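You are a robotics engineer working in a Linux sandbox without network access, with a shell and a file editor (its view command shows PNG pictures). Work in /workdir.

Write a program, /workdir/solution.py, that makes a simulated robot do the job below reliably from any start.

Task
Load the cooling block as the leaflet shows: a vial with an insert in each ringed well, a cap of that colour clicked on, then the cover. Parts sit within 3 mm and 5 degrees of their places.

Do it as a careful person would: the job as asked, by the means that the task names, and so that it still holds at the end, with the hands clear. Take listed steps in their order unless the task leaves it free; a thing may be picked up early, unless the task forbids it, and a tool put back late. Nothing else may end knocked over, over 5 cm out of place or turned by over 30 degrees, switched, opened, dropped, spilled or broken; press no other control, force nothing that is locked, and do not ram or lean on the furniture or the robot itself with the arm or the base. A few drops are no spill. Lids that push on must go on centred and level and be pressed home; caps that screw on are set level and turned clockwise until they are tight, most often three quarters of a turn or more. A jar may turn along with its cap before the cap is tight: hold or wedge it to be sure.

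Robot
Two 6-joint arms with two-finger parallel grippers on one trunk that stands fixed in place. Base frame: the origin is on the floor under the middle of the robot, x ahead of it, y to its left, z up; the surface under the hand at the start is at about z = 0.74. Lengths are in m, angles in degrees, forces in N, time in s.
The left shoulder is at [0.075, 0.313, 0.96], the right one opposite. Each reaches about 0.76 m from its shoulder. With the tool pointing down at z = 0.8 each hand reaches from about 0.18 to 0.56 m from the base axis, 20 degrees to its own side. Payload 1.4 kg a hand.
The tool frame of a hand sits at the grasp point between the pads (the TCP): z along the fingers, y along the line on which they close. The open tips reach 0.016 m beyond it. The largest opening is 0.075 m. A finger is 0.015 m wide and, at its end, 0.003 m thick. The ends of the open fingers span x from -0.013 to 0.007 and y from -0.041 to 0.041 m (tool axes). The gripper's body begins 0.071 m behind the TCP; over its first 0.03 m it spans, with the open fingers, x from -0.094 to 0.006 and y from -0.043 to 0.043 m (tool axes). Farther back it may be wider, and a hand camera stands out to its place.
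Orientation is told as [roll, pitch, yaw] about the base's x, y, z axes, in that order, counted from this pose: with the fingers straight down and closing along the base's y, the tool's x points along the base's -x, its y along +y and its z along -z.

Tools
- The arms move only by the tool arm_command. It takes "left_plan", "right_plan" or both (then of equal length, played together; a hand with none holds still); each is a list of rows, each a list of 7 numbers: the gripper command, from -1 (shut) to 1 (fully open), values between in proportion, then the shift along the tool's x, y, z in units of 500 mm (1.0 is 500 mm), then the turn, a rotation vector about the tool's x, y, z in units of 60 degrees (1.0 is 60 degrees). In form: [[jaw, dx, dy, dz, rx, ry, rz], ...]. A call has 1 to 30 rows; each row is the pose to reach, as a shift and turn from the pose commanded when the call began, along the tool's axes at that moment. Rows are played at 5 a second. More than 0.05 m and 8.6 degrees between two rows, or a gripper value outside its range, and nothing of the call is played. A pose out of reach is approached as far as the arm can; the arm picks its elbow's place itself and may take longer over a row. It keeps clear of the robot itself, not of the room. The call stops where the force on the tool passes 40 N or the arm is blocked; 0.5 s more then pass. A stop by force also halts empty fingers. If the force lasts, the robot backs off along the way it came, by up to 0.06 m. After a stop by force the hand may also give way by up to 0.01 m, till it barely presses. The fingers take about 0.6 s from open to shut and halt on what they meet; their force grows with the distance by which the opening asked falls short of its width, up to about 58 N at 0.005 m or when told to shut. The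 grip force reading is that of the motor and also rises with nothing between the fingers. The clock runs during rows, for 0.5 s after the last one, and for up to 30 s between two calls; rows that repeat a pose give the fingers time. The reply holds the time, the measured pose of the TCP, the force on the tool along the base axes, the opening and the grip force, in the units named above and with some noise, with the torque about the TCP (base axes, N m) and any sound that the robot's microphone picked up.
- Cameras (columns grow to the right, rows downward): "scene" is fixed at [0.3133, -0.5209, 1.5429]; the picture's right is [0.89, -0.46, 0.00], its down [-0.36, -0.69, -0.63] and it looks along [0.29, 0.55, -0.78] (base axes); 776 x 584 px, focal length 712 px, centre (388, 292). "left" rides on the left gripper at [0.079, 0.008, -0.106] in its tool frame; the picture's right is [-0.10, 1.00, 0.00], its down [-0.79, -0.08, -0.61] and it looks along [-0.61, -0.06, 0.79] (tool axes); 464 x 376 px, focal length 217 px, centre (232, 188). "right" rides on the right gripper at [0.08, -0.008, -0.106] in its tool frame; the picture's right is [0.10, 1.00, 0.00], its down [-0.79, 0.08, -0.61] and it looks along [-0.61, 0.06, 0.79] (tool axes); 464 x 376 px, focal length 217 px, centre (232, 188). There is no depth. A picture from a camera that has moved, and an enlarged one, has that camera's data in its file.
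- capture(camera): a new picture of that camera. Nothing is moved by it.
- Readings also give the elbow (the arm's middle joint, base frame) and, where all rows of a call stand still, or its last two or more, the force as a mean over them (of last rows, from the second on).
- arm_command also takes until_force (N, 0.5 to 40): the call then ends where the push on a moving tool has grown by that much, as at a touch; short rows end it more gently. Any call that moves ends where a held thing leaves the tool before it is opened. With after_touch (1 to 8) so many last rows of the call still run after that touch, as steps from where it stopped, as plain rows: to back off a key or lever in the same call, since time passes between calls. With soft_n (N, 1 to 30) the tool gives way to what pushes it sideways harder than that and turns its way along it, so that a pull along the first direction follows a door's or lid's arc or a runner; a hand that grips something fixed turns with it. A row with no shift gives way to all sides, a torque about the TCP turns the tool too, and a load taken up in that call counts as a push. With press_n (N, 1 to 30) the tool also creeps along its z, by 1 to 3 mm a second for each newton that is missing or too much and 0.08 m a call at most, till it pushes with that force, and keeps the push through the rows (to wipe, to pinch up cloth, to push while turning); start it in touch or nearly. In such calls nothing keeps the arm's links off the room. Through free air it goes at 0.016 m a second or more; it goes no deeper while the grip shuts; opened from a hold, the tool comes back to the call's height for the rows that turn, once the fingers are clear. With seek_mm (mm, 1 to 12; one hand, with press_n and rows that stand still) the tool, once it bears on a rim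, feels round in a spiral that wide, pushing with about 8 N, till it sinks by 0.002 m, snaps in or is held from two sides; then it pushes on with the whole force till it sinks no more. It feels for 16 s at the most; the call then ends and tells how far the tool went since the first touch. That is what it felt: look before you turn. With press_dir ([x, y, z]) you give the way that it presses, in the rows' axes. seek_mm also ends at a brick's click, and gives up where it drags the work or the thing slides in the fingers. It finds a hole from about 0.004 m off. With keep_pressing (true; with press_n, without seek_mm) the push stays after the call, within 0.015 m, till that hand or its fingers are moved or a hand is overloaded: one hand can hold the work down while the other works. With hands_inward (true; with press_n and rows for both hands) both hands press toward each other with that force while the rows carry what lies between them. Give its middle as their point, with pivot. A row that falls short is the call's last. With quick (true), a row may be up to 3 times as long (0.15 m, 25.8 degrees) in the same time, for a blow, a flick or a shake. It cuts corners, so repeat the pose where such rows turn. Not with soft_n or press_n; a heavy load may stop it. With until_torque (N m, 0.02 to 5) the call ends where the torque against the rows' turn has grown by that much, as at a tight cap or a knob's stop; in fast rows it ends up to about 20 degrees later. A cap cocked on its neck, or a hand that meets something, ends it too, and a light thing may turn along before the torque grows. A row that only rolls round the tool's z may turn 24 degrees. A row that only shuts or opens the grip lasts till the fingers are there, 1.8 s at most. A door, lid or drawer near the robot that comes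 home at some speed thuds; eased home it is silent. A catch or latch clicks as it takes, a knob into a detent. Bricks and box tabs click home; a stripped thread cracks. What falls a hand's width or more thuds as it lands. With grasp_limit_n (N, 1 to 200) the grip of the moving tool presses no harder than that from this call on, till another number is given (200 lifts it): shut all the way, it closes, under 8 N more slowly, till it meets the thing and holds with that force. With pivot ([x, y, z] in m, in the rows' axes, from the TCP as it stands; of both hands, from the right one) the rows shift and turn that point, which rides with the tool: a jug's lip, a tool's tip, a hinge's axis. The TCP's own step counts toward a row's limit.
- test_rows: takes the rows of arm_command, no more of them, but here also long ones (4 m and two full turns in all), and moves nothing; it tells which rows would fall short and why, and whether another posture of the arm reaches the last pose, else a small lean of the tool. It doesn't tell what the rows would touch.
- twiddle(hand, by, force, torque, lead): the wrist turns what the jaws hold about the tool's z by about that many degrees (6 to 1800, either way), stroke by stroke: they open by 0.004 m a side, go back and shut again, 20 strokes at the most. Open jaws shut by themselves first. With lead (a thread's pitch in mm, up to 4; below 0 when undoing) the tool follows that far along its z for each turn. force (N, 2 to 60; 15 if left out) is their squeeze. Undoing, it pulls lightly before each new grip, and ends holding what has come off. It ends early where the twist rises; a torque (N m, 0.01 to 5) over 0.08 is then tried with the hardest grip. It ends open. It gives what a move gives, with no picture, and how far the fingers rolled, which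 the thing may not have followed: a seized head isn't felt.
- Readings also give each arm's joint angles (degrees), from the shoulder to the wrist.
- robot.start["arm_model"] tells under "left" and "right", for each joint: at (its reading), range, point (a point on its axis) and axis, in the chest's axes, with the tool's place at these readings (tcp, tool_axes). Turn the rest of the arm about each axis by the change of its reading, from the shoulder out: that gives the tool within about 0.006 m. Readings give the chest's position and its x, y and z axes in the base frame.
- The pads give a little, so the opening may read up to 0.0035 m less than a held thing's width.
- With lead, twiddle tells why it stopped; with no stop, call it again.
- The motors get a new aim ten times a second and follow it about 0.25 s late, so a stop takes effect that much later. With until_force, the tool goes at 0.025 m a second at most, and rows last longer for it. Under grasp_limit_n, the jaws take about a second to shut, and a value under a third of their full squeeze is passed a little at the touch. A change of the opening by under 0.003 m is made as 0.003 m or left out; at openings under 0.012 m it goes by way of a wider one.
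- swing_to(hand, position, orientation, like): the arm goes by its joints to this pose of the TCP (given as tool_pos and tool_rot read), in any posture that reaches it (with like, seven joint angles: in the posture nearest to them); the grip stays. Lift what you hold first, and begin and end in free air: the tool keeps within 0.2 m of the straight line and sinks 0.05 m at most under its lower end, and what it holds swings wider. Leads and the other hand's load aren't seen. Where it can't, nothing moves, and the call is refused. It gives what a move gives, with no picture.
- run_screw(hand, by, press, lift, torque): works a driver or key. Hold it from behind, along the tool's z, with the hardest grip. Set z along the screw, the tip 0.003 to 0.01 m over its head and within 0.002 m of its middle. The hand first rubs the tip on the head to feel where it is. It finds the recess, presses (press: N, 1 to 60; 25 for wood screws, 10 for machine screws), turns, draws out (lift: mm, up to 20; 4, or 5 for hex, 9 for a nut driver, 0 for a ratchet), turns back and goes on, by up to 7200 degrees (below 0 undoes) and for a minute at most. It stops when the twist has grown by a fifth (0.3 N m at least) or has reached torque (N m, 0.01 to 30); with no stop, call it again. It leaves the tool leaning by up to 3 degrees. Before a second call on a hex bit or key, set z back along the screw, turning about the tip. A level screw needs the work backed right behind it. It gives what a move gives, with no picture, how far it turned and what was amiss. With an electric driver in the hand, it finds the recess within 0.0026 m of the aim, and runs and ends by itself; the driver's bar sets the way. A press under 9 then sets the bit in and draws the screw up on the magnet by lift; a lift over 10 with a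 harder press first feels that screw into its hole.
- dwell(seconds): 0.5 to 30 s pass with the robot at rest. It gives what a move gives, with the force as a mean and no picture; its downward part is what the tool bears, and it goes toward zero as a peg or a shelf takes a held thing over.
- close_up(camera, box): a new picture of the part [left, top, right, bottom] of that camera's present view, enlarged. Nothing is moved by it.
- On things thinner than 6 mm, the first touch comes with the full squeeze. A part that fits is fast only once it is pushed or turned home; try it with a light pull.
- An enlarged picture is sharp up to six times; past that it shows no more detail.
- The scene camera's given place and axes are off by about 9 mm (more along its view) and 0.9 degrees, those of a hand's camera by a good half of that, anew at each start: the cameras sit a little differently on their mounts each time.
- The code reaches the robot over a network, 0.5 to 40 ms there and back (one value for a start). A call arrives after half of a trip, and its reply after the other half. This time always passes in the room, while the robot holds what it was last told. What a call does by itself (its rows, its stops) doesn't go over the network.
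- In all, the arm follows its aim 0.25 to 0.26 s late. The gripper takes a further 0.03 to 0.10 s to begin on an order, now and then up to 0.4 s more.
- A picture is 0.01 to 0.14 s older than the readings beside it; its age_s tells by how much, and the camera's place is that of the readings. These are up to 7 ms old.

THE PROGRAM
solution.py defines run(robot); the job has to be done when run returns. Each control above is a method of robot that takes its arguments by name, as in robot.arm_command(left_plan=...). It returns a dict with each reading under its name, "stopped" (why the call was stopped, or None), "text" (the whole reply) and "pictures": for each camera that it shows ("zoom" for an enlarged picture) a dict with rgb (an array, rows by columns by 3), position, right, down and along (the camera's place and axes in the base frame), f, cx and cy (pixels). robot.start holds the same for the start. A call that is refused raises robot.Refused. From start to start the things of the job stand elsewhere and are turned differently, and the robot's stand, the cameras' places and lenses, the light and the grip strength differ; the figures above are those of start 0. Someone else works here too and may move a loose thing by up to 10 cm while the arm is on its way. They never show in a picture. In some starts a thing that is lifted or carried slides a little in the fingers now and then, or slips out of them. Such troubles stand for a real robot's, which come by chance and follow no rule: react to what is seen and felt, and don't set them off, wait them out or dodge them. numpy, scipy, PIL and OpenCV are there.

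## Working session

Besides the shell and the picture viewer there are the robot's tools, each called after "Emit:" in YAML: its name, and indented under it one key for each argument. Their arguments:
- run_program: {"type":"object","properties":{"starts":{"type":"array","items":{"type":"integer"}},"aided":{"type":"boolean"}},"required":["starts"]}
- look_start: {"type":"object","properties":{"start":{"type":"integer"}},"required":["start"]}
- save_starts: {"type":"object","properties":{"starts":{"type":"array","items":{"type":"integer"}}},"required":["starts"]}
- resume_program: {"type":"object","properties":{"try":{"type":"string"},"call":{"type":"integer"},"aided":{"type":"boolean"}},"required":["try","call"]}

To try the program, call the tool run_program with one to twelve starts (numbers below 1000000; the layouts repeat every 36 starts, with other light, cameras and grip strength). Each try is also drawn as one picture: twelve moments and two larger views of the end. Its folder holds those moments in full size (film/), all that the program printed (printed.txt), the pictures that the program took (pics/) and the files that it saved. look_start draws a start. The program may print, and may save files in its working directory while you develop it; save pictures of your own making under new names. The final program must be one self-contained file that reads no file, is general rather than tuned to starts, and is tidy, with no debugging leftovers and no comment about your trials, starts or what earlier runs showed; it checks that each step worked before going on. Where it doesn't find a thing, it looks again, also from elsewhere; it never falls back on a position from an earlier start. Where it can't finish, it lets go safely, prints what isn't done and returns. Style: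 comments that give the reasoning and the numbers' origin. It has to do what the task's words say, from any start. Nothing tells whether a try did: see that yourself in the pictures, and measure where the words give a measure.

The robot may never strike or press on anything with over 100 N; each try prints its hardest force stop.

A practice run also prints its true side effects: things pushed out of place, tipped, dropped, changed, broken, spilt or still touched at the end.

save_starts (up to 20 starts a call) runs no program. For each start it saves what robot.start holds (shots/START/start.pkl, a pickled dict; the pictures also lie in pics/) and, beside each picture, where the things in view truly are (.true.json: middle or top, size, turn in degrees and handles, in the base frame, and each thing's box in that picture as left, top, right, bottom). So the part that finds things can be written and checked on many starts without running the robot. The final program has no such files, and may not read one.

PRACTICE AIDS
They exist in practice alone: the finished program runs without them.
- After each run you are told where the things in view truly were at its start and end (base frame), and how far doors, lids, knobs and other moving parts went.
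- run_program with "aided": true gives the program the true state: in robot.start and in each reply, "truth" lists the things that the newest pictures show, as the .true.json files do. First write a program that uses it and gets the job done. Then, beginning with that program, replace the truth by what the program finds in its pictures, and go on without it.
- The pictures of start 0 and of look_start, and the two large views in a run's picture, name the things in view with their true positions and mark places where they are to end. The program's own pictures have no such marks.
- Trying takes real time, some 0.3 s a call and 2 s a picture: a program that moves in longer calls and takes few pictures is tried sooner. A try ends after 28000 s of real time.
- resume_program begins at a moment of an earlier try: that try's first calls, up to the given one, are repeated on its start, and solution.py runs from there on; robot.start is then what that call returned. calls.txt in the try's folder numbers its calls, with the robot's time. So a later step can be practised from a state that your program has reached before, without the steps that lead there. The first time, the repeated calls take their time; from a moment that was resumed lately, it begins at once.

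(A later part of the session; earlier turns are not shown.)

```bash
cd /workdir && cat src/k_job.py; cat dev.py; cat lg.py sf.py ed.py build.sh
```

```text
# ---------------------------------------------------------------- the job

ATTEMPTS = 8  # at each step


def shows_insert(view, vial):
    """Whether the pale rim of an insert shows just inside a vial's mouth; an empty one is all amber."""
    rim = 3.3 * MM * circle(36)
    rim = rim[rim @ (view.eye - vial.top) < 0]  # its far side isn't hidden by the glass
    points = vial.top + rim[:, None] - np.linspace(0, 3 * MM, 7)[:, None] * UP
    pale = sample(view.rgb, view.project(points)).min(2).max(1)
    glass = sample(view.rgb, view.project(apply(vial.T, vial.kind.surface(3 * MM, 3 * MM)[-48:]))).min(1)
    return np.median(pale), np.median(glass)


class Job(Lookout):
    """The left hand loads the small parts and the right one the cover, while the other hand's camera watches."""

    def __init__(self, robot):
        super().__init__(robot)
        self.last_seen = None  # where a part went missing or was put down
        self.snapped = set()

    # -- taking and putting down

    def hide_nearer(self, view, part):
        for other in self.bench.parts:
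            if other.kind is not COVER and norm(other.middle - view.eye) < norm(part.middle - view.eye) - 12 * MM:
                view.hide(apply(other.T, other.hull()), 0.5 * MM)

    def lose(self, part, why):
        self.last_seen = part.middle
        if part in self.bench.parts:
            self.bench.parts.remove(part)
        raise Trouble(why)

    def look_at(self, arm, part):
        """Finds a part again from the hand above it."""
        view = self.look(arm, part.middle, 0.11 if part.kind is COVER else 0.07)
        anchored = part.kind is not COVER and self.anchor(arm, view)
        self.hide_nearer(view, part)
        first = part.T
        for loose in (0.7, 2.5, 0.7):
            fit = part.fit([view], loose, (0.5 if anchored else 2.5) * MM * max(loose, 1))
            part.T = fit.T
            if fit.share > 0.7 and loose < 1:
                break
        self.log("look", part.kind.name, anchored, fit.share, fit.visible, difference(fit.T, first) * 1000)
        if fit.share < 0.55:
            part.T = first
            self.lose(part, "it isn't where it was")
        if part.kind is not COVER:  # it rests where it did, so a change of height is the arm's error
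            lift = (first[2, 3] - part.T[2, 3] + part.kind.length / 2 * (first[2, 2] - part.T[2, 2])) * UP
            part.T = shifted(part.T, lift)
            arm.trust(view, shifted(view.camera, lift))

    def pick(self, arm, grasp):
        part, kind = grasp.part, grasp.part.kind
        self.log("== pick", kind.name, "az", azimuth_of(grasp.tool) / DEG, "lean", lean_of(grasp.tool) / DEG, grasp.opening,
                 grasp.pad * 1000, "gap", grasp.gap() * 1000, "cost", grasp.cost)
        self.make_room(arm, grasp.tool)
        arm.opening = grasp.opening
        arm.travel(grasp.tool)
        self.look_at(arm, part)
        hover = arm.above(grasp.tool, max(part.top[2], part.prism().top) + 5 * MM)
        arm.move(shifted(hover, (arm.tool[2, 3] - hover[2, 3]) * UP), hover, step=8 * MM)
        self.look_at(arm, part)
        if grasp.gap() < -1.5 * MM:
            raise Trouble("there is less room round it than it seemed")
        arm.settle(shifted(grasp.tool, (hover[2, 3] - grasp.tool[2, 3]) * UP), 1.5 * MM, 4 * MM)
        arm.move(grasp.tool, step=6 * MM, touching=True)
        if arm.tool[2, 3] > grasp.tool[2, 3] + 5 * MM:
            self.lose(part, "the fingers met something on the way down")
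        arm.settle(grasp.tool, 1.2 * MM, 1.0 * MM, tries=2)
        self.log("at grasp", difference(grasp.tool, arm.tool) * 1000)
        # The grip on anything as thin as an insert ignores the limit, so it is eased by asking for less.
        arm.set_jaws(grasp.width - (2.7 if grasp.width < 8 * MM else 4.5) * MM, 6, grasp_limit_n=kind.force)
        self.log("grip", arm.width * 1000)
        if not arm.gripping or arm.width > grasp.width + 2 * MM:
            self.lose(part, "the jaws didn't close on it")
        arm.held, arm.grip = part, grasp.grip_at(arm.tool)
        self.bench.parts.remove(part)
        arm.move(shifted(arm.tool, 22 * MM * UP), step=3 * MM, touching=True)  # slowly out of its hole

    def let_go(self, arm):
        part, arm.held = arm.held, None
        self.last_seen = apply(arm.tool @ arm.grip, part.kind.length / 2 * UP)
        arm.set_jaws(max(arm.width, 2 * part.kind.radius) + 10 * MM)
        arm.move(shifted(arm.tool, 30 * MM * UP), step=6 * MM)

    def spots(self, arm):
        """Places on the free mat between the robot and the block."""
        side = np.sign(arm.shoulder[1])
        return [np.array([x, self.bench.block[1, 3] + side * y, TABLE_Z]) for x, y in ((0.33, 0.12), (0.29, 0.08), (0.31, -0.02))]

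    def set_down(self, arm):
        """Puts the held part on the mat, so that it can be taken in a better way."""
        T = way_down(arm, arm.held, arm.grip, lean_of(arm.tool), self.spots(arm))
        if T is None:
            raise Trouble("there is no place to put it down")
        self.log("set down", T[:3, 3] * 1000, "az", azimuth_of(T) / DEG, "lean", lean_of(T) / DEG, (T @ arm.grip)[:3, 2])
        self.make_room(arm, T)
        arm.travel(T)
        arm.move(shifted(T, 8 * MM * UP), step=8 * MM)
        arm.touch_down(T)
        self.log("down", difference(arm.tool, T) * 1000)
        self.let_go(arm)

    def fetch(self, arm, kind, mouth, host):
        """Takes a part so that it can go into its place; one that lies badly for that goes by way of the mat."""
        for _ in range(4):
            parts, self.last_seen = self.find(kind, self.last_seen), None
            grasps = sorted((grasp for part in parts for grasp in grasps_for(arm, part)), key=lambda grasp: grasp.cost)
            direct = next((g for strained in (False, True) for g in grasps
                           if way_in(arm, g.part, g.grip, mouth, host, strained) is not None and arm.reaches(g.tool)), None)
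            if direct:
                return self.pick(arm, direct)
            relay = next((g for worst in (0, 1, 2) for g in grasps
                          if arm.reaches(g.tool) and way_down(arm, g.part, g.grip, lean_of(g.tool), self.spots(arm), worst) is not None), None)
            if not relay:
                self.lose(parts[0], "there is no way to take it")
            self.pick(arm, relay)
            self.set_down(arm)
        raise Trouble("it couldn't be taken the right way up")

    # -- putting in

    def measure(self, arm, mouth, host):
        """Finds the held part, and the vial that it goes to, from both hands."""
        part = arm.held
        if not arm.gripping:
            raise Trouble("it has left the hand")
        part.T = arm.tool @ arm.grip
        apart = norm(part.at(0) - mouth)
        views = self.look_both(arm, (mouth + part.at(part.kind.grip_height / 2)) / 2,
                               0.11 if part.kind is COVER else 0.042 + apart / 2)
        part.T = arm.tool @ arm.grip
        for view in views:
            self.hide_nearer(view, part)
        fit = part.fit_held(views, arm.tool)
        self.log("held", fit.shares, fit.visible, difference(inverse(arm.tool) @ fit.T, arm.grip) * 1000)
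        if fit.share < 0.5:
            raise Trouble("it doesn't show in the hand as it should")
        part.T, arm.grip = fit.T, inverse(arm.tool) @ fit.T
        if host and part.at(0)[2] > mouth[2] - 2 * MM:  # a vial has some play in its well
            for view in views:
                view.hide(apply(part.T, part.hull()))
            freedom = motions(np.eye(3), [0.3 * MM, 0.3 * MM, 0], [1 * DEG, 1 * DEG, 0])
            host.T = host.squared(host.at(0))
            fit = fit_outline(host, host.T, views, freedom, host.at(9 * MM), 2 * MM)
            self.log("vial", fit.shares, fit.visible, difference(fit.T, host.T) * 1000)
            if fit.share < 0.35:
                raise Trouble("the vial doesn't show in its well")
            host.T = fit.T

    def tool_to_put(self, arm, foot):
        return arm.held.squared(foot) @ inverse(arm.grip)

    def guide(self, arm, mouth, host):
        """Brings the held part's foot past the rim of its place.

        The arm comes to rest about 0.7 mm off however often it is corrected, which is more than the
        parts' play. So it tries: aimed 6 mm past the rim it presses with a few newtons at most, and
        the pictures tell whether the part went in.
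        """
        part = arm.held
        for k in range(20):
            self.measure(arm, mouth, host)
            mouth = host.top if host else mouth
            low, high = np.array(part.rim_heights()) - mouth[2]
            off = norm(flat(part.at(0) - mouth))
            self.log("error", (part.at(0) - mouth) * 1000, "turn", difference(part.T, part.squared(mouth))[3:] / DEG, arm.force)
            if high < -2.5 * MM and off < 3.5 * MM:
                self.log("in after", k)
                return mouth
            over, touch, inside = (self.tool_to_put(arm, mouth + z * MM * UP) for z in (3, 1, -6))
            if low < 0.5 * MM:
                arm.move(shifted(arm.tool, (3 * MM - low) * UP), over, step=2 * MM)
            if off < 2.2 * MM and low < 7 * MM:
                arm.move(touch, inside, step=1.5 * MM, touching=True)
            elif low > 7 * MM:
                arm.move(shifted(over, (low - 3 * MM) * UP), over, step=6 * MM)
            elif low >= 0.5 * MM:
                arm.move(over, step=3 * MM)
        raise Trouble("it doesn't go in")

    def press_home(self, arm, host):
        """Pushes the held cap on, a little harder each time, till it is heard or seen to snap."""
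        q, point, arm.heard = arm.q, arm.held.top, ""
        for force in (6, 12, 16, 20, 23, 26, 30):
            arm.push(q, point, [force - 2, force])
            self.log("push", force, arm.heard, arm.force)
            if "snap" in arm.heard:
                break
        else:
            self.measure(arm, host.top, host)
        home = "snap" in arm.heard or arm.held.at(0)[2] < host.top[2] - 7.4 * MM  # a loose cap stops at 7 mm
        if home:
            self.snapped.add(arm.held.kind)
        arm.push(arm.q, point, [force / 2, 0])
        if not home:
            raise Trouble("it didn't snap on")

    def deliver(self, arm, mouth, host):
        part = arm.held
        self.watch(self.other(arm))
        ways = (way_in(arm, part, arm.grip, mouth, host, strained) for strained in (False, True))
        T = next((T for T in ways if T is not None), None)
        if T is None:
            raise Trouble("as it is held it can't be put in")
        self.log("way in: az", azimuth_of(T) / DEG, "lean", lean_of(T) / DEG)
        arm.travel(T)
        mouth = self.guide(arm, mouth, host)
        home = self.tool_to_put(arm, mouth - depth_for(part, arm.tool, arm.grip) * UP)
        if part.kind in CAPS.values():
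            self.press_home(arm, host)
        elif part.kind is COVER:
            arm.touch_down(home)
        else:
            arm.move(home, step=3 * MM, touching=True)
        self.log("down", ((arm.tool @ arm.grip)[:3, 3] - mouth) * 1000, arm.force)
        self.let_go(arm)

    # -- checking

    def place_of(self, kind, colour):
        """The middle of the rim that a part goes past, and the vial whose rim that is."""
        if kind is COVER:
            return self.bench.block[:3, 3], None
        if kind is VIAL:
            return apply(self.bench.block, WELLS[self.bench.rings[colour]]), None
        return self.loaded[colour][0].top, self.loaded[colour][0]

    def confirm(self, arm, kind, colour):
        """Looks whether a part sits in its place, and notes it if so."""
        bench = self.bench
        mouth, host = self.place_of(kind, colour)
        if kind is COVER:
            part = Cover(shifted(bench.block, -kind.depth * UP), bench)
        else:  # a vial stands on its well's floor, an insert on its vial's; a cap's skirt reaches down over the neck
            sunk = {VIAL: mouth[2] - HOLE_FLOOR_Z, INSERT: 42.5 * MM}.get(kind, kind.depth)
            part = Part(kind, axis_frame(host.axis if host else UP, mouth - sunk * (host.axis if host else UP)), bench)
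        views = self.look_both(arm, part.at(kind.length - 12 * MM), 0.11 if kind is COVER else 0.045)
        if kind is INSERT:
            self.log("insert shows", shows_insert(views[0], host))
            seen = True
        else:
            for view in views:
                self.hide_nearer(view, part)
            fit = part.fit(views, 0.5, 0.7 * MM)
            off = difference(fit.T, part.T)
            self.log("placed", fit.shares, fit.visible, off * 1000)
            if kind is VIAL:
                self.log("empty shows", shows_insert(views[0], Part(kind, fit.T, bench)))
            seen = fit.share > 0.55 and norm(off[:2]) < 2.5 * MM and abs(off[2]) < 2 * MM and norm(off[3:]) < 3 * DEG
            if seen and host and kind not in self.snapped:  # it only lies on the vial: it must be taken again
                bench.parts = [other for other in bench.parts if other.kind is not kind] + [Part(kind, fit.T, bench)]
                return False
        if seen:
            bench.parts = [other for other in bench.parts if other.kind is not kind or norm(other.middle - part.middle) > 10 * MM]
            bench.parts.append(part)
            self.loaded.setdefault(colour, []).append(part)
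            self.last_seen = None
        return seen

    def recover(self, arm, kind, colour, put_down):
        """Brings the hand into free air after a mishap; tells whether the part has got to its place even so."""
        if arm.held and (not arm.gripping or arm.held.kind in self.snapped):
            self.let_go(arm)
        elif not arm.held:
            arm.set_jaws(max(arm.width + 4 * MM, 2 * kind.radius + 6 * MM))
        arm.rise()
        self.follow_block(self.other(arm))
        if arm.held:
            if put_down:
                self.set_down(arm)
            return False
        mouth = self.place_of(kind, colour)[0]
        return self.visit(arm, flat(mouth) + (CLEAR_Z + 30 * MM) * UP, 0, 28) and self.confirm(arm, kind, colour)

    def complete(self, name, kind, colour=None):
        """One step of the leaflet, tried till it shows as done."""
        arm = self.right if kind is COVER else self.left
        for attempt in range(ATTEMPTS):
            try:
                if attempt and self.recover(arm, kind, colour, put_down=attempt % 2 == 0):
                    return
                if not arm.held:
                    self.fetch(arm, kind, *self.place_of(kind, colour))
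                self.deliver(arm, *self.place_of(kind, colour))
                if self.confirm(arm, kind, colour):
                    return
                print(f"{name}: it doesn't show in its place")
            except (Trouble, self.robot.Refused) as trouble:
                print(f"{name}: {trouble}")
                self.log("TROUBLE", name, trouble)
        raise Trouble(f"{ATTEMPTS} attempts failed")

    def prepare(self):
        for attempt in range(3):
            try:
                self.get_bearings()
                break
            except (Trouble, self.robot.Refused) as trouble:
                print(f"measuring: {trouble}")
        else:
            raise Trouble("the block couldn't be measured")
        self.survey_for_cover(self.beside_block(0, -0.2))
        self.watch(self.right)

    def finish(self):
        """Puts down what a hand still holds, and takes both hands away."""
        for arm in (self.right, self.left):
            for step in ([self.set_down] if arm.held else []) + [self.park]:
                try:
                    step(arm)
                except (Trouble, self.robot.Refused) as trouble:
                    print(f"clearing the {arm.side} hand: {trouble}")

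    def steps(self):
        """The leaflet's order: all vials, all inserts, all caps, the cover. The well farthest from the left hand comes first."""
        colours = ("yellow", "green", "red")
        return ([(f"the vial in the {colour} well", VIAL, colour) for colour in colours] +
                [(f"the insert in the {colour} well", INSERT, colour) for colour in colours] +
                [(f"the {colour} cap", CAPS[colour], colour) for colour in colours] + [("the cover", COVER, None)])


def run(robot):
    job = Job(robot)
    to_do = job.steps()
    try:
        job.prepare()
        while to_do:
            job.complete(*to_do[0])
            to_do.pop(0)
    except (Trouble, robot.Refused) as trouble:
        print(f"Stopped: {trouble}. Not done: {'; '.join(step[0] for step in to_do)}.")
    job.finish()
    if not to_do:
        print("The block is loaded and covered.")
"""dev wrapper: logging, overlays, checkpoints"""
import traceback,time,os,re,pickle,copyreg,builtins
import numpy as np,cv2
import core,harness,viz
np.set_printoptions(precision=2,suppress=True,linewidth=200)
KINDS={k.name:k for k in [*core.STOCK,core.COVER,core.KNOB]}
def kind(n): return KINDS[n]
copyreg.pickle(core.Kind,lambda k:(kind,(k.name,)))
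def fmt(a):
    if isinstance(a,(float,np.floating)): return f'{a:.3g}' if abs(a)<1 else f'{a:.1f}'
    return re.sub(r'np.float\d+\(([-\d.e]+)\)',lambda m:f'{float(m.group(1)):.3g}',str(a))
def hook(robot,out='.'):
    f=open(out+'/log.txt','w')
    def log(self,*a): print(f'[{getattr(robot,"n",0)}]',*map(fmt,a),file=f,flush=True)
    core.Lookout.log=log
    if not hasattr(core,'_fo'): core._fo=core.fit_outline; core._cf=core.Cover.fit
    os.makedirs(out+'/fits',exist_ok=True); cnt=[0]
    def show(shape,fit,views):
        ims=[viz.draw(v,[(shape.outline(fit.T,v)[0],(0,255,255))],1.5) for v in views]; cnt[0]+=1
        cv2.imwrite(f'{out}/fits/{getattr(robot,"n",0):04d}_{cnt[0]:03d}.jpg',np.hstack(ims)[...,::-1],[cv2.IMWRITE_JPEG_QUALITY,80])
    def fit_outline(shape,T,views,*a,**k):
        fit=core._fo(shape,T,views,*a,**k)
        if len(views)<=2 and not isinstance(shape,(core.Board,core.Cover)): show(shape,fit,views)
        return fit
    def cfit(self,views,*a,**k):
        fit=core._cf(self,views,*a,**k); show(self,fit,views); return fit
    core.fit_outline=fit_outline; core.Cover.fit=cfit
    return f
def bind(job,r):
    job.robot=job.left.robot=job.right.robot=r
def dump(job,r,k):
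    bind(job,None); pickle.dump((job,k),open(f'ck_{k}_{r.n}.pkl','wb')); bind(job,r)
def run(robot,ck=None,steps=None,then=None):
    r=harness.Logged(robot); f=hook(r); t0=time.time(); job=None
    try:
        if ck:
            job,k0=pickle.load(open(ck,'rb')); bind(job,r); r.n=int(ck.split('_')[-1][:-4])
        else:
            job=core.Job(r); job.prepare(); k0=0
        if then: then(job,r)
        for k,step in enumerate(job.steps()):
            if k<k0 or (steps is not None and k not in steps): continue
            dump(job,r,k); job.log('#### step',k,step[0],round(time.time()-t0)); job.complete(*step)
        print('done',r.n,round(time.time()-t0))
    except Exception: print(traceback.format_exc()[-500:]); traceback.print_exc(file=f)
    finally:
        try:
            if job: job.finish()
        except Exception: print(traceback.format_exc()[-300:])
        r.save(); f.close()
import sys,re,glob
d=sorted(glob.glob(f'runs/*_start{sys.argv[1]}'))[-1] if sys.argv[1].isdigit() else sys.argv[1]
a,b=(int(sys.argv[2]),int(sys.argv[3])) if len(sys.argv)>3 else (0,10**9)
skip=sys.argv[4] if len(sys.argv)>4 else 'XXXX'
for l in open(d+'/log.txt'):
    m=re.match(r'\[(\d+)\]',l)
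    if m and not a<=int(m.group(1))<=b: continue
    if re.search(skip,l): continue
    print(re.sub(r'\s+',' ',l).replace('[ ','[').replace(' ]',']')[:200])
import sys,glob
from mont import mont
d=sys.argv[1]; fs=[]
for n in sys.argv[2].split(','):
    g=sorted(glob.glob(f'{d}/fits/{int(n.split(":")[0]):04d}_*.jpg')); fs+=[g[int(n.split(':')[1])]] if ':' in n else g[:1]
mont(fs,'v/m.png',int(sys.argv[3]) if len(sys.argv)>3 else 1,float(sys.argv[4]) if len(sys.argv)>4 else 1)
def sub(f,a,b,n=1):
    f='/workdir/'+f
    s=open(f).read(); assert s.count(a)>=1,(f,a); open(f,'w').write(s.replace(a,b,n))
def cut(f,a,b,new):
    """replace from marker a up to (not including) marker b; b None = end"""
    f='/workdir/'+f
    s=open(f).read(); i=s.index(a); j=len(s) if b is None else s.index(b,i+1); open(f,'w').write(s[:i]+new+s[j:])
#!/bin/bash
cd /workdir; cat src/*.py > core.py
```

```bash
cd /workdir && python lg.py 44 0 330 | cut -c1-170
```

```text
[13] fingers left 0.908 [3.35 -7.99 -5.72 0. 0. 0.51] 
[26] block [490.37 -12.1 766.] -90.4 7 
[33] fingers right 0.991 [-7.92 -2.42 9.12 0. 0. 5.01] 
[53] cover [0.49 -0.21 0.74] (array([495.74, -172.51, 746.07]), 85.14824495064128, 5.1) 
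[56] #### step 0 the vial in the yellow well 20 
[65] survey [0.49 0.19 0.74] True [('vial', 1, [0.539, 0.156, 0.77]), ('vial', 1, [0.526, 0.245, 0.77]), ('vial', 1, [0.533, 0.201, 0.77]), ('insert', 1, [0.482, 0.239, 0
[65] == pick vial az -16.7 lean 28.0 0.0247 [1. 0. 13.] gap 11.9 cost -4.5 
[67] board 0.829 [111] [-0.8 -1.69 -0.7 0.39 -1.36 -0.97] 
[67] look vial True 0.886 [105] [0.37 -0.18 -0.09 -0.62 5.58 -0.] 
[69] board 0.8 [100] [0.05 0.95 -0.26 -0.94 -0.04 0.22] 
[69] look vial True 0.937 [111] [-0.03 0.04 0.01 0.82 5.21 0.] 
[72] at grasp [0.94 -1.61 0.58 0.74 -6.13 -5.94] 
[73] grip 13.8 
[74] way in: az -29.5 lean 28.6 
[78] held [0.95 0.95] [75 87] [-0.12 -0.32 -1.84 6.8 3. -3.72] 
[78] error [-0.6 1.65 46.2] turn [-0.01 0.7 -0.] [-2. 1.2 0.5] 
[81] held [0.95 0.91] [75 85] [0.02 0.12 0.06 -4.15 -2.58 2.27] 
[81] error [0.03 0.87 3.34] turn [-0.04 -0.31 0.] [0.2 0.2 -0.2] 
[84] held [0.87 0.93] [53 46] [0.06 -0.05 0.29 9.33 -1.42 -5.08] 
[84] error [-0.34 0.36 -5.91] turn [-0.42 0.42 -0.] [0. -0.6 0.2] 
[84] in after 2 
[85] down [-0.91 -0.67 -17.49] [-1.3 1.7 1.] 
[89] placed [0.84 0.96] [103 101] [-0.26 0.45 -0.01 1.4 -3.95 0.] 
[89] empty shows (35, 22.5) 
[89] #### step 1 the vial in the green well 42 
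[89] == pick vial az -6.8 lean 28.0 0.0247 [1. 0. 13.] gap 15.3 cost -4.5 
[92] board 0.786 [154] [-0.45 0.11 -0.8 -6.46 -1.3 -3.91] 
[92] look vial True 0.876 [105] [-0.06 0.67 0.1 5.65 2.93 0.] 
[94] board 0.755 [159] [-0.61 -0.94 -0.43 9.15 4.56 6.27] 
[94] look vial True 0.894 [113] [0.32 -0.65 -0.34 -4.87 8.23 -0.] 
[96] at grasp [0.28 -1.1 -0.51 -6.03 -0.42 -1.78] 
[97] grip 13.8 
[98] way in: az -35.5 lean 28.6 
[102] held [0.62 0.96] [73 85] [-0.41 0.42 -0.68 -5.62 -19.64 2.99] 
[102] error [2.1 1.52 46.5] turn [-0.18 -1.03 0.] [-2.1 1.3 0.] 
[105] held [0.9 0.94] [72 85] [0.06 -0.44 -0.28 7.05 -0.75 -3.67] 
[105] error [-0.81 -0.07 2.04] turn [-0.21 0.26 -0.] [1.1 -0.3 -0.4] 
[108] held [0.76 0.96] [51 46] [0.19 0.02 0.32 1.22 1.08 -0.63] 
[108] error [-0.11 -0.13 -5.85] turn [-0.15 0.01 0.] [-1. 0.3 0.3] 
[108] in after 2 
[109] down [-0.57 -0.48 -14.23] [0.5 -0.1 0.7] 
[113] placed [0.84 0.72] [108 119] [-0.29 0.34 -0.05 4.14 2.65 0.] 
[113] empty shows (35.5, 15.5) 
[113] #### step 2 the vial in the red well 60 
[113] == pick vial az -12.1 lean 28.0 0.0247 [1. 0. 13.] gap 15.1 cost -4.5 
[116] board 0.942 [154] [0.82 2.1 -0.47 -2.73 0.35 -1.77] 
[116] look vial True 0.897 [107] [0.26 -0.29 -0.18 4.08 4.11 -0.] 
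[118] board 0.87 [162] [-0.52 -0.15 -0.09 0.84 0.15 -0.86] 
[118] look vial True 0.91 [111] [0.34 -0.17 -0.31 0.66 5.21 0.] 
[121] at grasp [-0.57 0.08 -0.11 -3.34 3.19 -0.59] 
[122] grip 13.6 
[123] way in: az -28.2 lean 28.4 
[127] held [0.9 0.86] [78 91] [0.5 -0.39 -1.42 13.36 2.72 -7.25] 
[127] error [-2.24 0.62 48.22] turn [-0.86 0.78 -0.] [-1.5 1.7 0.5] 
[130] held [0.92 0.83] [78 90] [-0.24 0.21 0. -8.01 -13.57 4.26] 
[130] error [-0.1 0.56 3.36] turn [-0.04 -0.79 -0.] [0.6 -0.5 0.4] 
[133] held [0.84 0.87] [56 54] [0.18 -0. 0.42 4.66 -1.01 -2.46] 
[133] error [-0.44 -0.38 -5.16] turn [-0.17 0.02 -0.] [0.6 0.1 0.5] 
[133] in after 2 
[134] down [-0.36 0.74 -17.7] [0. 0.2 -0.4] 
[138] placed [0.83 0.56] [112 135] [-0.23 0.4 0.07 -1.16 -1.63 0.] 
[138] empty shows (37, 25.5) 
[138] #### step 3 the insert in the yellow well 77 
[138] == pick insert az -8.3 lean 28.0 0.0179 [1. 0. 13.] gap 25.7 cost -4.5 
[141] board 0.825 [251] [0.24 -1.98 -1.11 4.34 1.32 3.84] 
[141] look insert True 0.989 [92] [-0.74 1.3 0.05 -1.84 -8.49 -0.] 
[143] board 0.648 [213] [-0.51 -1.21 -0.38 2.6 1.18 0.33] 
[143] look insert True 0.846 [104] [-0.39 0.51 0.23 -5.71 -7.6 0.] 
[144] at grasp [0.96 0.72 -0.56 -1.16 -3.58 4.04] 
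[145] grip 6.4 
[146] way in: az -29.5 lean 27.3 
[149] no registration left 
[150] no registration right 
[150] TROUBLE the insert in the yellow well the block isn't where it was 
[151] way in: az -29.5 lean 27.3 
[154] no registration right 
[154] held [0.89 0.91] [90 94] [-0.61 0.07 1.85 0.17 14.85 -0.09] 
[154] vial [0.89 0.97] [95 91] [0.03 0.17 0. -1.14 -5.62 0.] 
[154] error [1.65 -0.86 18.78] turn [0.53 0.72 0.] [-3.1 1.6 -0.7] 
[157] no registration right 
[157] held [0.9 0.95] [91 93] [-0.07 0.03 0.01 -0.45 0.04 0.24] 
[157] vial [0.9 0.96] [91 91] [0.05 0.11 0. 3.2 -8.5 -0.] 
[157] error [0.63 -0.06 2.88] turn [0.15 0.15 0.] [0.4 0.8 1.2] 
[160] no registration right 
[160] held [0.74 0.79] [68 75] [-3.09 0.06 -5.49 -4.11 -9.9 2.17] 
[160] vial [0.75 0.85] [88 82] [0.35 -0.31 0.01 -18.56 -38.05 0.] 
[160] error [-0.2 0.17 -1.76] turn [0.17 -0.17 0.] [-0.3 0.2 -0.2] 
[164] no registration right 
[164] held [0.75 0.67] [57 64] [-2.24 0. -4.31 -3.08 3.38 1.64] 
[164] error [0.03 -0.13 -2.24] turn [0.35 0.09 0.] [0.2 -0.1 0.5] 
[168] no registration right 
[168] held [0.73 0.63] [49 57] [-1.53 0.01 -2.47 -4.68 -16.5 2.47] 
[168] error [-0.04 -0.31 -2.29] turn [-0.18 -1.23 -0.] [0. -0.7 0.3] 
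[172] no registration right 
[172] held [0.5 0.87] [40 47] [-1.49 0. -3.42 -0.91 24.21 0.37] 
[172] vial [0.79 0.83] [90 83] [-0.25 0.06 0.01 -10.15 -36.99 0.] 
[172] error [0.37 0.06 -1.37] turn [0.94 1.12 0.] [0.3 0. 1.] 
[176] no registration right 
[176] held [0.61 0.47] [31 40] [-1.47 -0.22 -3. 5.02 18.36 -2.81] 
[176] error [-0.19 0.04 -2.19] turn [0.43 1.04 0.] [-0.7 0.4 1.1] 
[179] no registration left 
[180] no registration right 
[180] TROUBLE the insert in the yellow well the block isn't where it was 
[182] set down [322.73 113.34 767.35] az -35.4 lean 29.3 [-0.01 -0.01 1.] 
[186] down [23.07 -16.72 16.35 -70.02 -97.89 -1.55] 
[200] survey [0.35 0.09 0.74] False [('insert', 1, [0.494, 0.147, 0.769]), ('insert', 1, [0.487, 0.191, 0.769]), ('insert', -0, [0.358, 0.089, 0.743]), ('red cap', 1, [0.
[200] == pick insert az -19.4 lean 28.0 0.0179 [1. 0. 13.] gap 19.1 cost -4.5 
[202] board 0.914 [162] [0.57 3.75 -0.76 2.88 -0.19 4.25] 
[202] look insert True 0.989 [95] [-0.97 0.42 0.29 -3.81 -4.93 -0.] 
[204] board 0.876 [137] [-0.31 -0.82 -0.02 -2.52 -3.07 -5.19] 
[204] look insert True 0.939 [99] [-0.34 0.33 0.33 -1.83 -2.96 0.] 
[208] at grasp [0.64 -0.75 0.78 -5.94 0.93 -3.67] 
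[209] grip 6.4 
[213] way in: az -29.5 lean 27.7 
[217] no registration right 
[217] held [0.92 0.91] [90 94] [-0.66 -0.3 2.12 8.05 6.45 -4.24] 
[217] vial [0.81 0.82] [96 89] [-0.31 0.04 0. -0.89 -4. 0.] 
[217] error [-1.53 -2.44 17.52] turn [-0.14 0.52 -0.] [-0.7 1.3 0.6] 
[220] no registration right 
[220] held [0.91 0.91] [90 94] [0.01 0.09 -0.02 -1.53 -3.1 0.8] 
[220] vial [0.83 0.87] [88 89] [-0.07 0. 0. -2.32 -4.02 0.] 
[220] error [-2.07 -1.09 3.8] turn [-0.24 -0.09 -0.] [0.2 -1. 0.3] 
[223] no registration right 
[223] held [0.9 0.93] [90 94] [0.04 -0.01 -0.08 0.87 4.68 -0.45] 
[223] vial [0.84 0.95] [91 91] [-0.01 0.19 0. 5.04 -5.66 -0.] 
[223] error [0.23 1.9 4.49] turn [0.15 0.29 0.] [-1.9 1.4 0.7] 
[226] no registration right 
[226] held [0.82 0.75] [85 89] [-1.16 0.13 -1.52 -1.64 -13.63 0.82] 
[226] error [2.53 0.43 -2.21] turn [-0.52 -0.95 -0.] [-0.5 -0.6 0.9] 
[229] no registration right 
[229] held [0.88 0.91] [91 95] [1.15 0.05 1.68 -2.49 9.25 1.33] 
[229] vial [0.88 0.89] [98 89] [0.01 -0.12 0. 1.24 -2.68 -0.] 
[229] error [1.86 -1.06 6.21] turn [-0.09 -0.26 -0.] [-1.6 1.1 0.4] 
[232] no registration right 
[232] held [0.78 0.71] [89 92] [-0.26 0.17 -0.43 -3. 0.01 1.59] 
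[232] error [-0.17 -0.21 -4.76] turn [-0.01 -0.2 0.] [0.6 -0.6 0.5] 
[232] in after 5 
[233] down [0.99 1.1 -25.43] [0.5 0.2 0.8] 
[237] insert shows (190, 24) 
[237] #### step 4 the insert in the green well 147 
[237] == pick insert az -13.9 lean 28.0 0.0179 [1. 0. 13.] gap 25.2 cost -4.5 
[240] board 0.941 [237] [0.17 -0.04 -0.43 -0.56 0.6 0.44] 
[240] look insert True 0.989 [92] [-0.76 0.31 0.11 2.61 -8.79 -0.] 
[242] board 0.821 [207] [-0.7 -0.41 -0.67 0.24 -2.47 -3.01] 
[242] look insert True 1.0 [92] [0.61 -0.25 -0.23 -3.78 -8.15 0.] 
[243] at grasp [0.17 0.79 -0.42 1.33 -2.49 3.18] 
[244] grip 6.2 
[245] way in: az -35.5 lean 27.2 
[249] held [0.92 0.95] [88 91] [-0.14 0.2 0.88 -2.09 17.56 1.09] 
[249] vial [0.84 0.84] [96 106] [-0.24 0.15 0. -3.59 0.88 0.] 
[249] error [-1.18 1.06 16.81] turn [0.75 0.92 0.] [-2.1 2.5 -0.4] 
[251] no registration left 
[252] held [0.9 0.92] [89 91] [-0.24 -0.01 0.42 -2.11 3.24 1.13] 
[252] vial [0.82 0.78] [88 101] [0.89 0.38 0. -9.53 -8.69 0.] 
[252] error [-0.08 0.28 2.1] turn [0.33 0.08 0.] [0.2 -1.4 -0.3] 
[255] held [0.8 0.79] [81 84] [-0.87 0.03 -2.58 -0.69 -4.97 0.37] 
[255] error [-1.02 -0.93 -2.02] turn [-0.21 -0.33 -0.] [2.6 -1.3 1.1] 
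[259] held [0.77 0.81] [74 77] [-1.38 0.02 -2.62 -1.48 1.69 0.79] 
[259] vial [0.81 0.73] [90 104] [-0.67 -0.39 0. -4.26 -8.03 0.] 
[259] error [-0.35 -0.11 -1.8] turn [0.31 0.26 0.] [-0.4 0.1 -0.1] 
[263] held [0.83 0.75] [63 68] [-1.71 -0.02 -3.06 -0.91 -10.65 0.47] 
[263] vial [0.82 0.73] [90 105] [0.01 0.32 0. -14.2 -23.37 0.] 
[263] error [-0.31 0.52 -1.77] turn [-0.11 -0.34 0.] [0.8 0.2 0.1] 
[266] no registration left 
[267] held [0.8 0.75] [59 64] [-0.6 -0.02 -1.45 2.41 -0.98 -1.26] 
[267] vial [0.81 0.73] [90 101] [-0.58 -0.55 0. -6.08 8.46 -0.] 
[267] error [-0.19 0.65 -1.76] turn [-0.02 0.03 -0.] [-1. 0.1 -0.3] 
[271] held [0.77 0.67] [48 55] [-1.96 -0.07 -3.28 0.98 -2.96 -0.51] 
[271] error [0.93 1.09 -2.04] turn [-0.05 -0.11 -0.] [-0.1 0.2 0.6] 
[275] held [0.71 0.65] [41 48] [-1.13 -0.02 -2.51 1.57 17.36 -0.85] 
[275] vial [0.84 0.65] [90 103] [0.39 0.69 0. 4.86 11.69 0.] 
[275] error [0.18 0.46 -1.75] turn [0.36 0.8 0.] [-0.4 -0.3 0.6] 
[279] held [0.52 0.69] [25 32] [-2.49 0.19 -5.31 -1.78 66.25 1.09] 
[279] vial [0.85 0.68] [95 103] [0.2 0.18 0. -8.99 17.79 -0.] 
[279] error [-0.53 0.83 -1.23] turn [2.41 3.12 0.] [-0.6 0.8 0.1] 
[283] held [0.65 0.73] [26 33] [0.09 -0.22 0.29 5.22 -7.63 -3.23] 
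[283] vial [0.75 0.72] [97 98] [0.11 -1.11 0. -4.33 1.92 -0.] 
[283] error [-0.89 0.65 -1.08] turn [-0.75 0.19 -0.] [-0.1 0.6 1.4] 
[287] held [0.88 0.61] [16 23] [-1.28 -0.16 -4.02 7.41 156.28 -6.] 
[287] vial [0.74 0.8] [82 99] [0.36 -0.2 0.01 -35.52 -2.6 -0.] 
[287] error [-1.6 0.6 -0.67] turn [4.71 7.7 0.] [-0.7 0.8 1.6] 
[291] held [0.83 0.25] [12 7] [-1.97 0.24 -2.32 -1.99 -2.73 1.69] 
[291] vial [0.72 0.74] [76 94] [-0.28 0.11 0.02 -49.24 -47.99 0.] 
[291] error [-0.58 0.14 -0.88] turn [0.31 0.54 0.] [-2.2 1.5 3.1] 
[295] held [0.83 0.25] [12 7] [-0.02 -0.25 -0.03 2.78 -1.69 -2.38] 
[295] vial [0.72 0.76] [76 91] [-0.03 -0. 0.02 -49.33 -48.58 0.] 
[295] error [-0.68 -0.04 -0.86] turn [-0.17 0.28 -0.] [-1.8 1.6 3.8] 
[299] held [0.83 0.17] [12 7] [-0.11 0.14 0.24 -1.84 -4.46 1.54] 
[299] vial [0.78 0.76] [76 90] [0.08 -0.07 0.02 -47.66 -47.33 0.] 
[299] error [-0.42 -0.03 -0.98] turn [-0.14 -0.04 -0.] [-2.4 1.3 2.9] 
[303] held [0.75 0.42] [12 9] [0.05 0.16 0.02 -0.8 -4.24 0.66] 
[303] vial [0.78 0.78] [77 91] [-0.09 0.13 0.01 -40.68 -40.38 0.] 
[303] error [-0.26 0.05 -1.07] turn [-0.11 -0.12 -0.] [-2. 0.9 2.8] 
[307] held [0.67 0.33] [12 7] [-0.03 -0.11 -0. 0.95 -4.42 -0.8] 
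[307] vial [0.78 0.77] [77 91] [0.12 -0.13 0.01 -42.91 -38.1 0.] 
[307] error [-0.32 -0.04 -0.99] turn [-0.32 -0.15 -0.] [-0.9 0.2 2.4] 
[311] held [0.75 0.33] [12 9] [0.03 -0.09 -0. 1.35 -3.88 -1.12] 
[311] vial [0.78 0.78] [77 90] [-0.07 0.09 0.01 -39.08 -30.62 0.] 
[311] error [-0.36 -0.15 -1.05] turn [-0.29 -0.12 -0.] [-2.2 2.1 3.6] 
[315] held [0.83 0.42] [12 9] [-0.01 0.06 0.04 -0.49 -2.08 0.39] 
[315] vial [0.8 0.78] [76 90] [0.02 -0.07 0.01 -35.72 -26.27 0.] 
[315] error [-0.27 -0.15 -1.07] turn [-0.2 -0.14 -0.] [-0.6 1.2 2.9] 
[319] held [0.75 0.33] [12 9] [-0.06 0.07 0.15 -0.48 -7.13 0.36] 
[319] vial [0.79 0.78] [76 92] [0.04 0.09 0.01 -32.11 -22.77 0.] 
[319] error [-0.03 -0.25 -1.15] turn [-0.13 -0.22 -0.] [-1.4 1.5 3.9] 
[323] held [0.83 0.33] [11 9] [0.03 0.11 0.01 -0.62 -4.49 0.48] 
[323] vial [0.79 0.78] [76 91] [-0.07 0.12 0. -29.8 -11.78 0.] 
[323] error [-0.05 -0.12 -1.21] turn [-0.29 -0.14 -0.] [-0.7 0. 3.5] 
[325] TROUBLE the insert in the green well it doesn't go in 
[327] TROUBLE the insert in the green well as it is held it can't be put in 
[328] set down [293.25 72.39 755.2] az -130.8 lean -41.4 [-0.64 -0.75 0.17] 
```

```bash
cd /workdir && cat harness.py viz.py mont.py; ls runs/021_start44 | head -40
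```

```text
"""dev only: logs calls, so that a try can be replayed offline"""
import pickle,time,zlib,cv2,numpy as np
def pack(r):
    if not isinstance(r,dict) or not r.get('pictures'): return r
    r=dict(r); r['pictures']={k:{**p,'rgb':None} for k,p in r['pictures'].items()}; return r
class Logged:
    def __init__(s,robot):
        s._r=robot; s.Refused=robot.Refused; s.start=robot.start; s.log=[]; s.n=0
    def __getattr__(s,name):
        def call(**kw):
            s.n+=1
            try: r=getattr(s._r,name)(**kw)
            except s.Refused as e:
                s.log.append((name,kw,('refused',str(e)))); raise
            s.log.append((name,kw,pack(r))); return r
        return call
    def save(s,extra=None): pickle.dump((s.start,s.log,extra),open('calls.pkl','wb'))
class Refused(Exception): pass
class Replay:
    Refused=Refused
    def __init__(s,d):
        import glob
        s.d=d; s.start,s.log,s.extra=pickle.load(open(d+'/calls.pkl','rb')); s.n=0
        s.files=[f for f in sorted(glob.glob(d+'/pics/*.png'),key=lambda f:int(f.split('/')[-1].split('_')[0])) if not f.split('/')[-1].startswith('000_')]
        s.files=s.files[len(s.files)-sum(len(r.get('pictures') or {}) for _,_,r in s.log if isinstance(r,dict)):]
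        k=0; s.index={}
        for i,(n,kw,r) in enumerate(s.log):
            if isinstance(r,dict) and r.get('pictures'): s.index[i]=s.files[k]; k+=1
    def reply(s,i):
        n,kw,r=s.log[i]
        if isinstance(r,tuple): raise Refused(r[1])
        if i in s.index:
            r=dict(r); r['pictures']={k:{**p,'rgb':cv2.imread(s.index[i])[...,::-1].copy()} for k,p in r['pictures'].items()}
        return r
    def __getattr__(s,name):
        def call(**kw):
            if s.n>=len(s.log) or s.log[s.n][0]!=name: raise EOFError(f'replay diverged at {s.n}: {name}')
            s.n+=1; return s.reply(s.n-1)
        return call
from core import *
def draw(view,items,zoom=2,gamma=0.8):
    im=cv2.resize(view.rgb,None,fx=zoom,fy=zoom,interpolation=cv2.INTER_CUBIC)
    im=(255*(im/255.)**gamma).astype(np.uint8)
    for pts,col in items:
        uv=view.project(pts); ok=view.shows(uv)
        for (u,v),o in zip((uv+.5)*zoom-.5,ok):
            if abs(u)<5000 and abs(v)<5000: cv2.circle(im,(int(u*16),int(v*16)),14 if o else 8,col if o else (128,0,128),-1,cv2.LINE_AA,4)
    return im
import sys
from PIL import Image, ImageDraw
def mont(files,out,cols=3,scale=1.0,labels=None):
    ims=[Image.open(f).convert('RGB') if isinstance(f,str) else Image.fromarray(f) for f in files]
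    ims=[i.resize((int(i.width*scale),int(i.height*scale)),Image.LANCZOS) for i in ims]
    w=max(i.width for i in ims); h=max(i.height for i in ims)
    rows=(len(ims)+cols-1)//cols
    W=Image.new('RGB',(w*cols,h*rows))
    for k,(i,f) in enumerate(zip(ims,files)):
        lab=labels[k] if labels else (f.split('/')[-1][:-4] if isinstance(f,str) else str(k))
        ImageDraw.Draw(i).text((3,3),lab,fill=(255,0,255),font_size=14)
        W.paste(i,((k%cols)*w,(k//cols)*h))
    W.save(out)
if __name__=='__main__':
    mont(sys.argv[3:],'v/m.png',int(sys.argv[1]),float(sys.argv[2]))
calls.pkl
calls.txt
ck_0_56.pkl
ck_1_89.pkl
ck_2_113.pkl
ck_3_138.pkl
ck_4_237.pkl
ck_5_548.pkl
ck_6_592.pkl
ck_7_618.pkl
ck_8_658.pkl
ck_9_714.pkl
film
film.png
fits
log.txt
pics
printed.txt
solution.py
```

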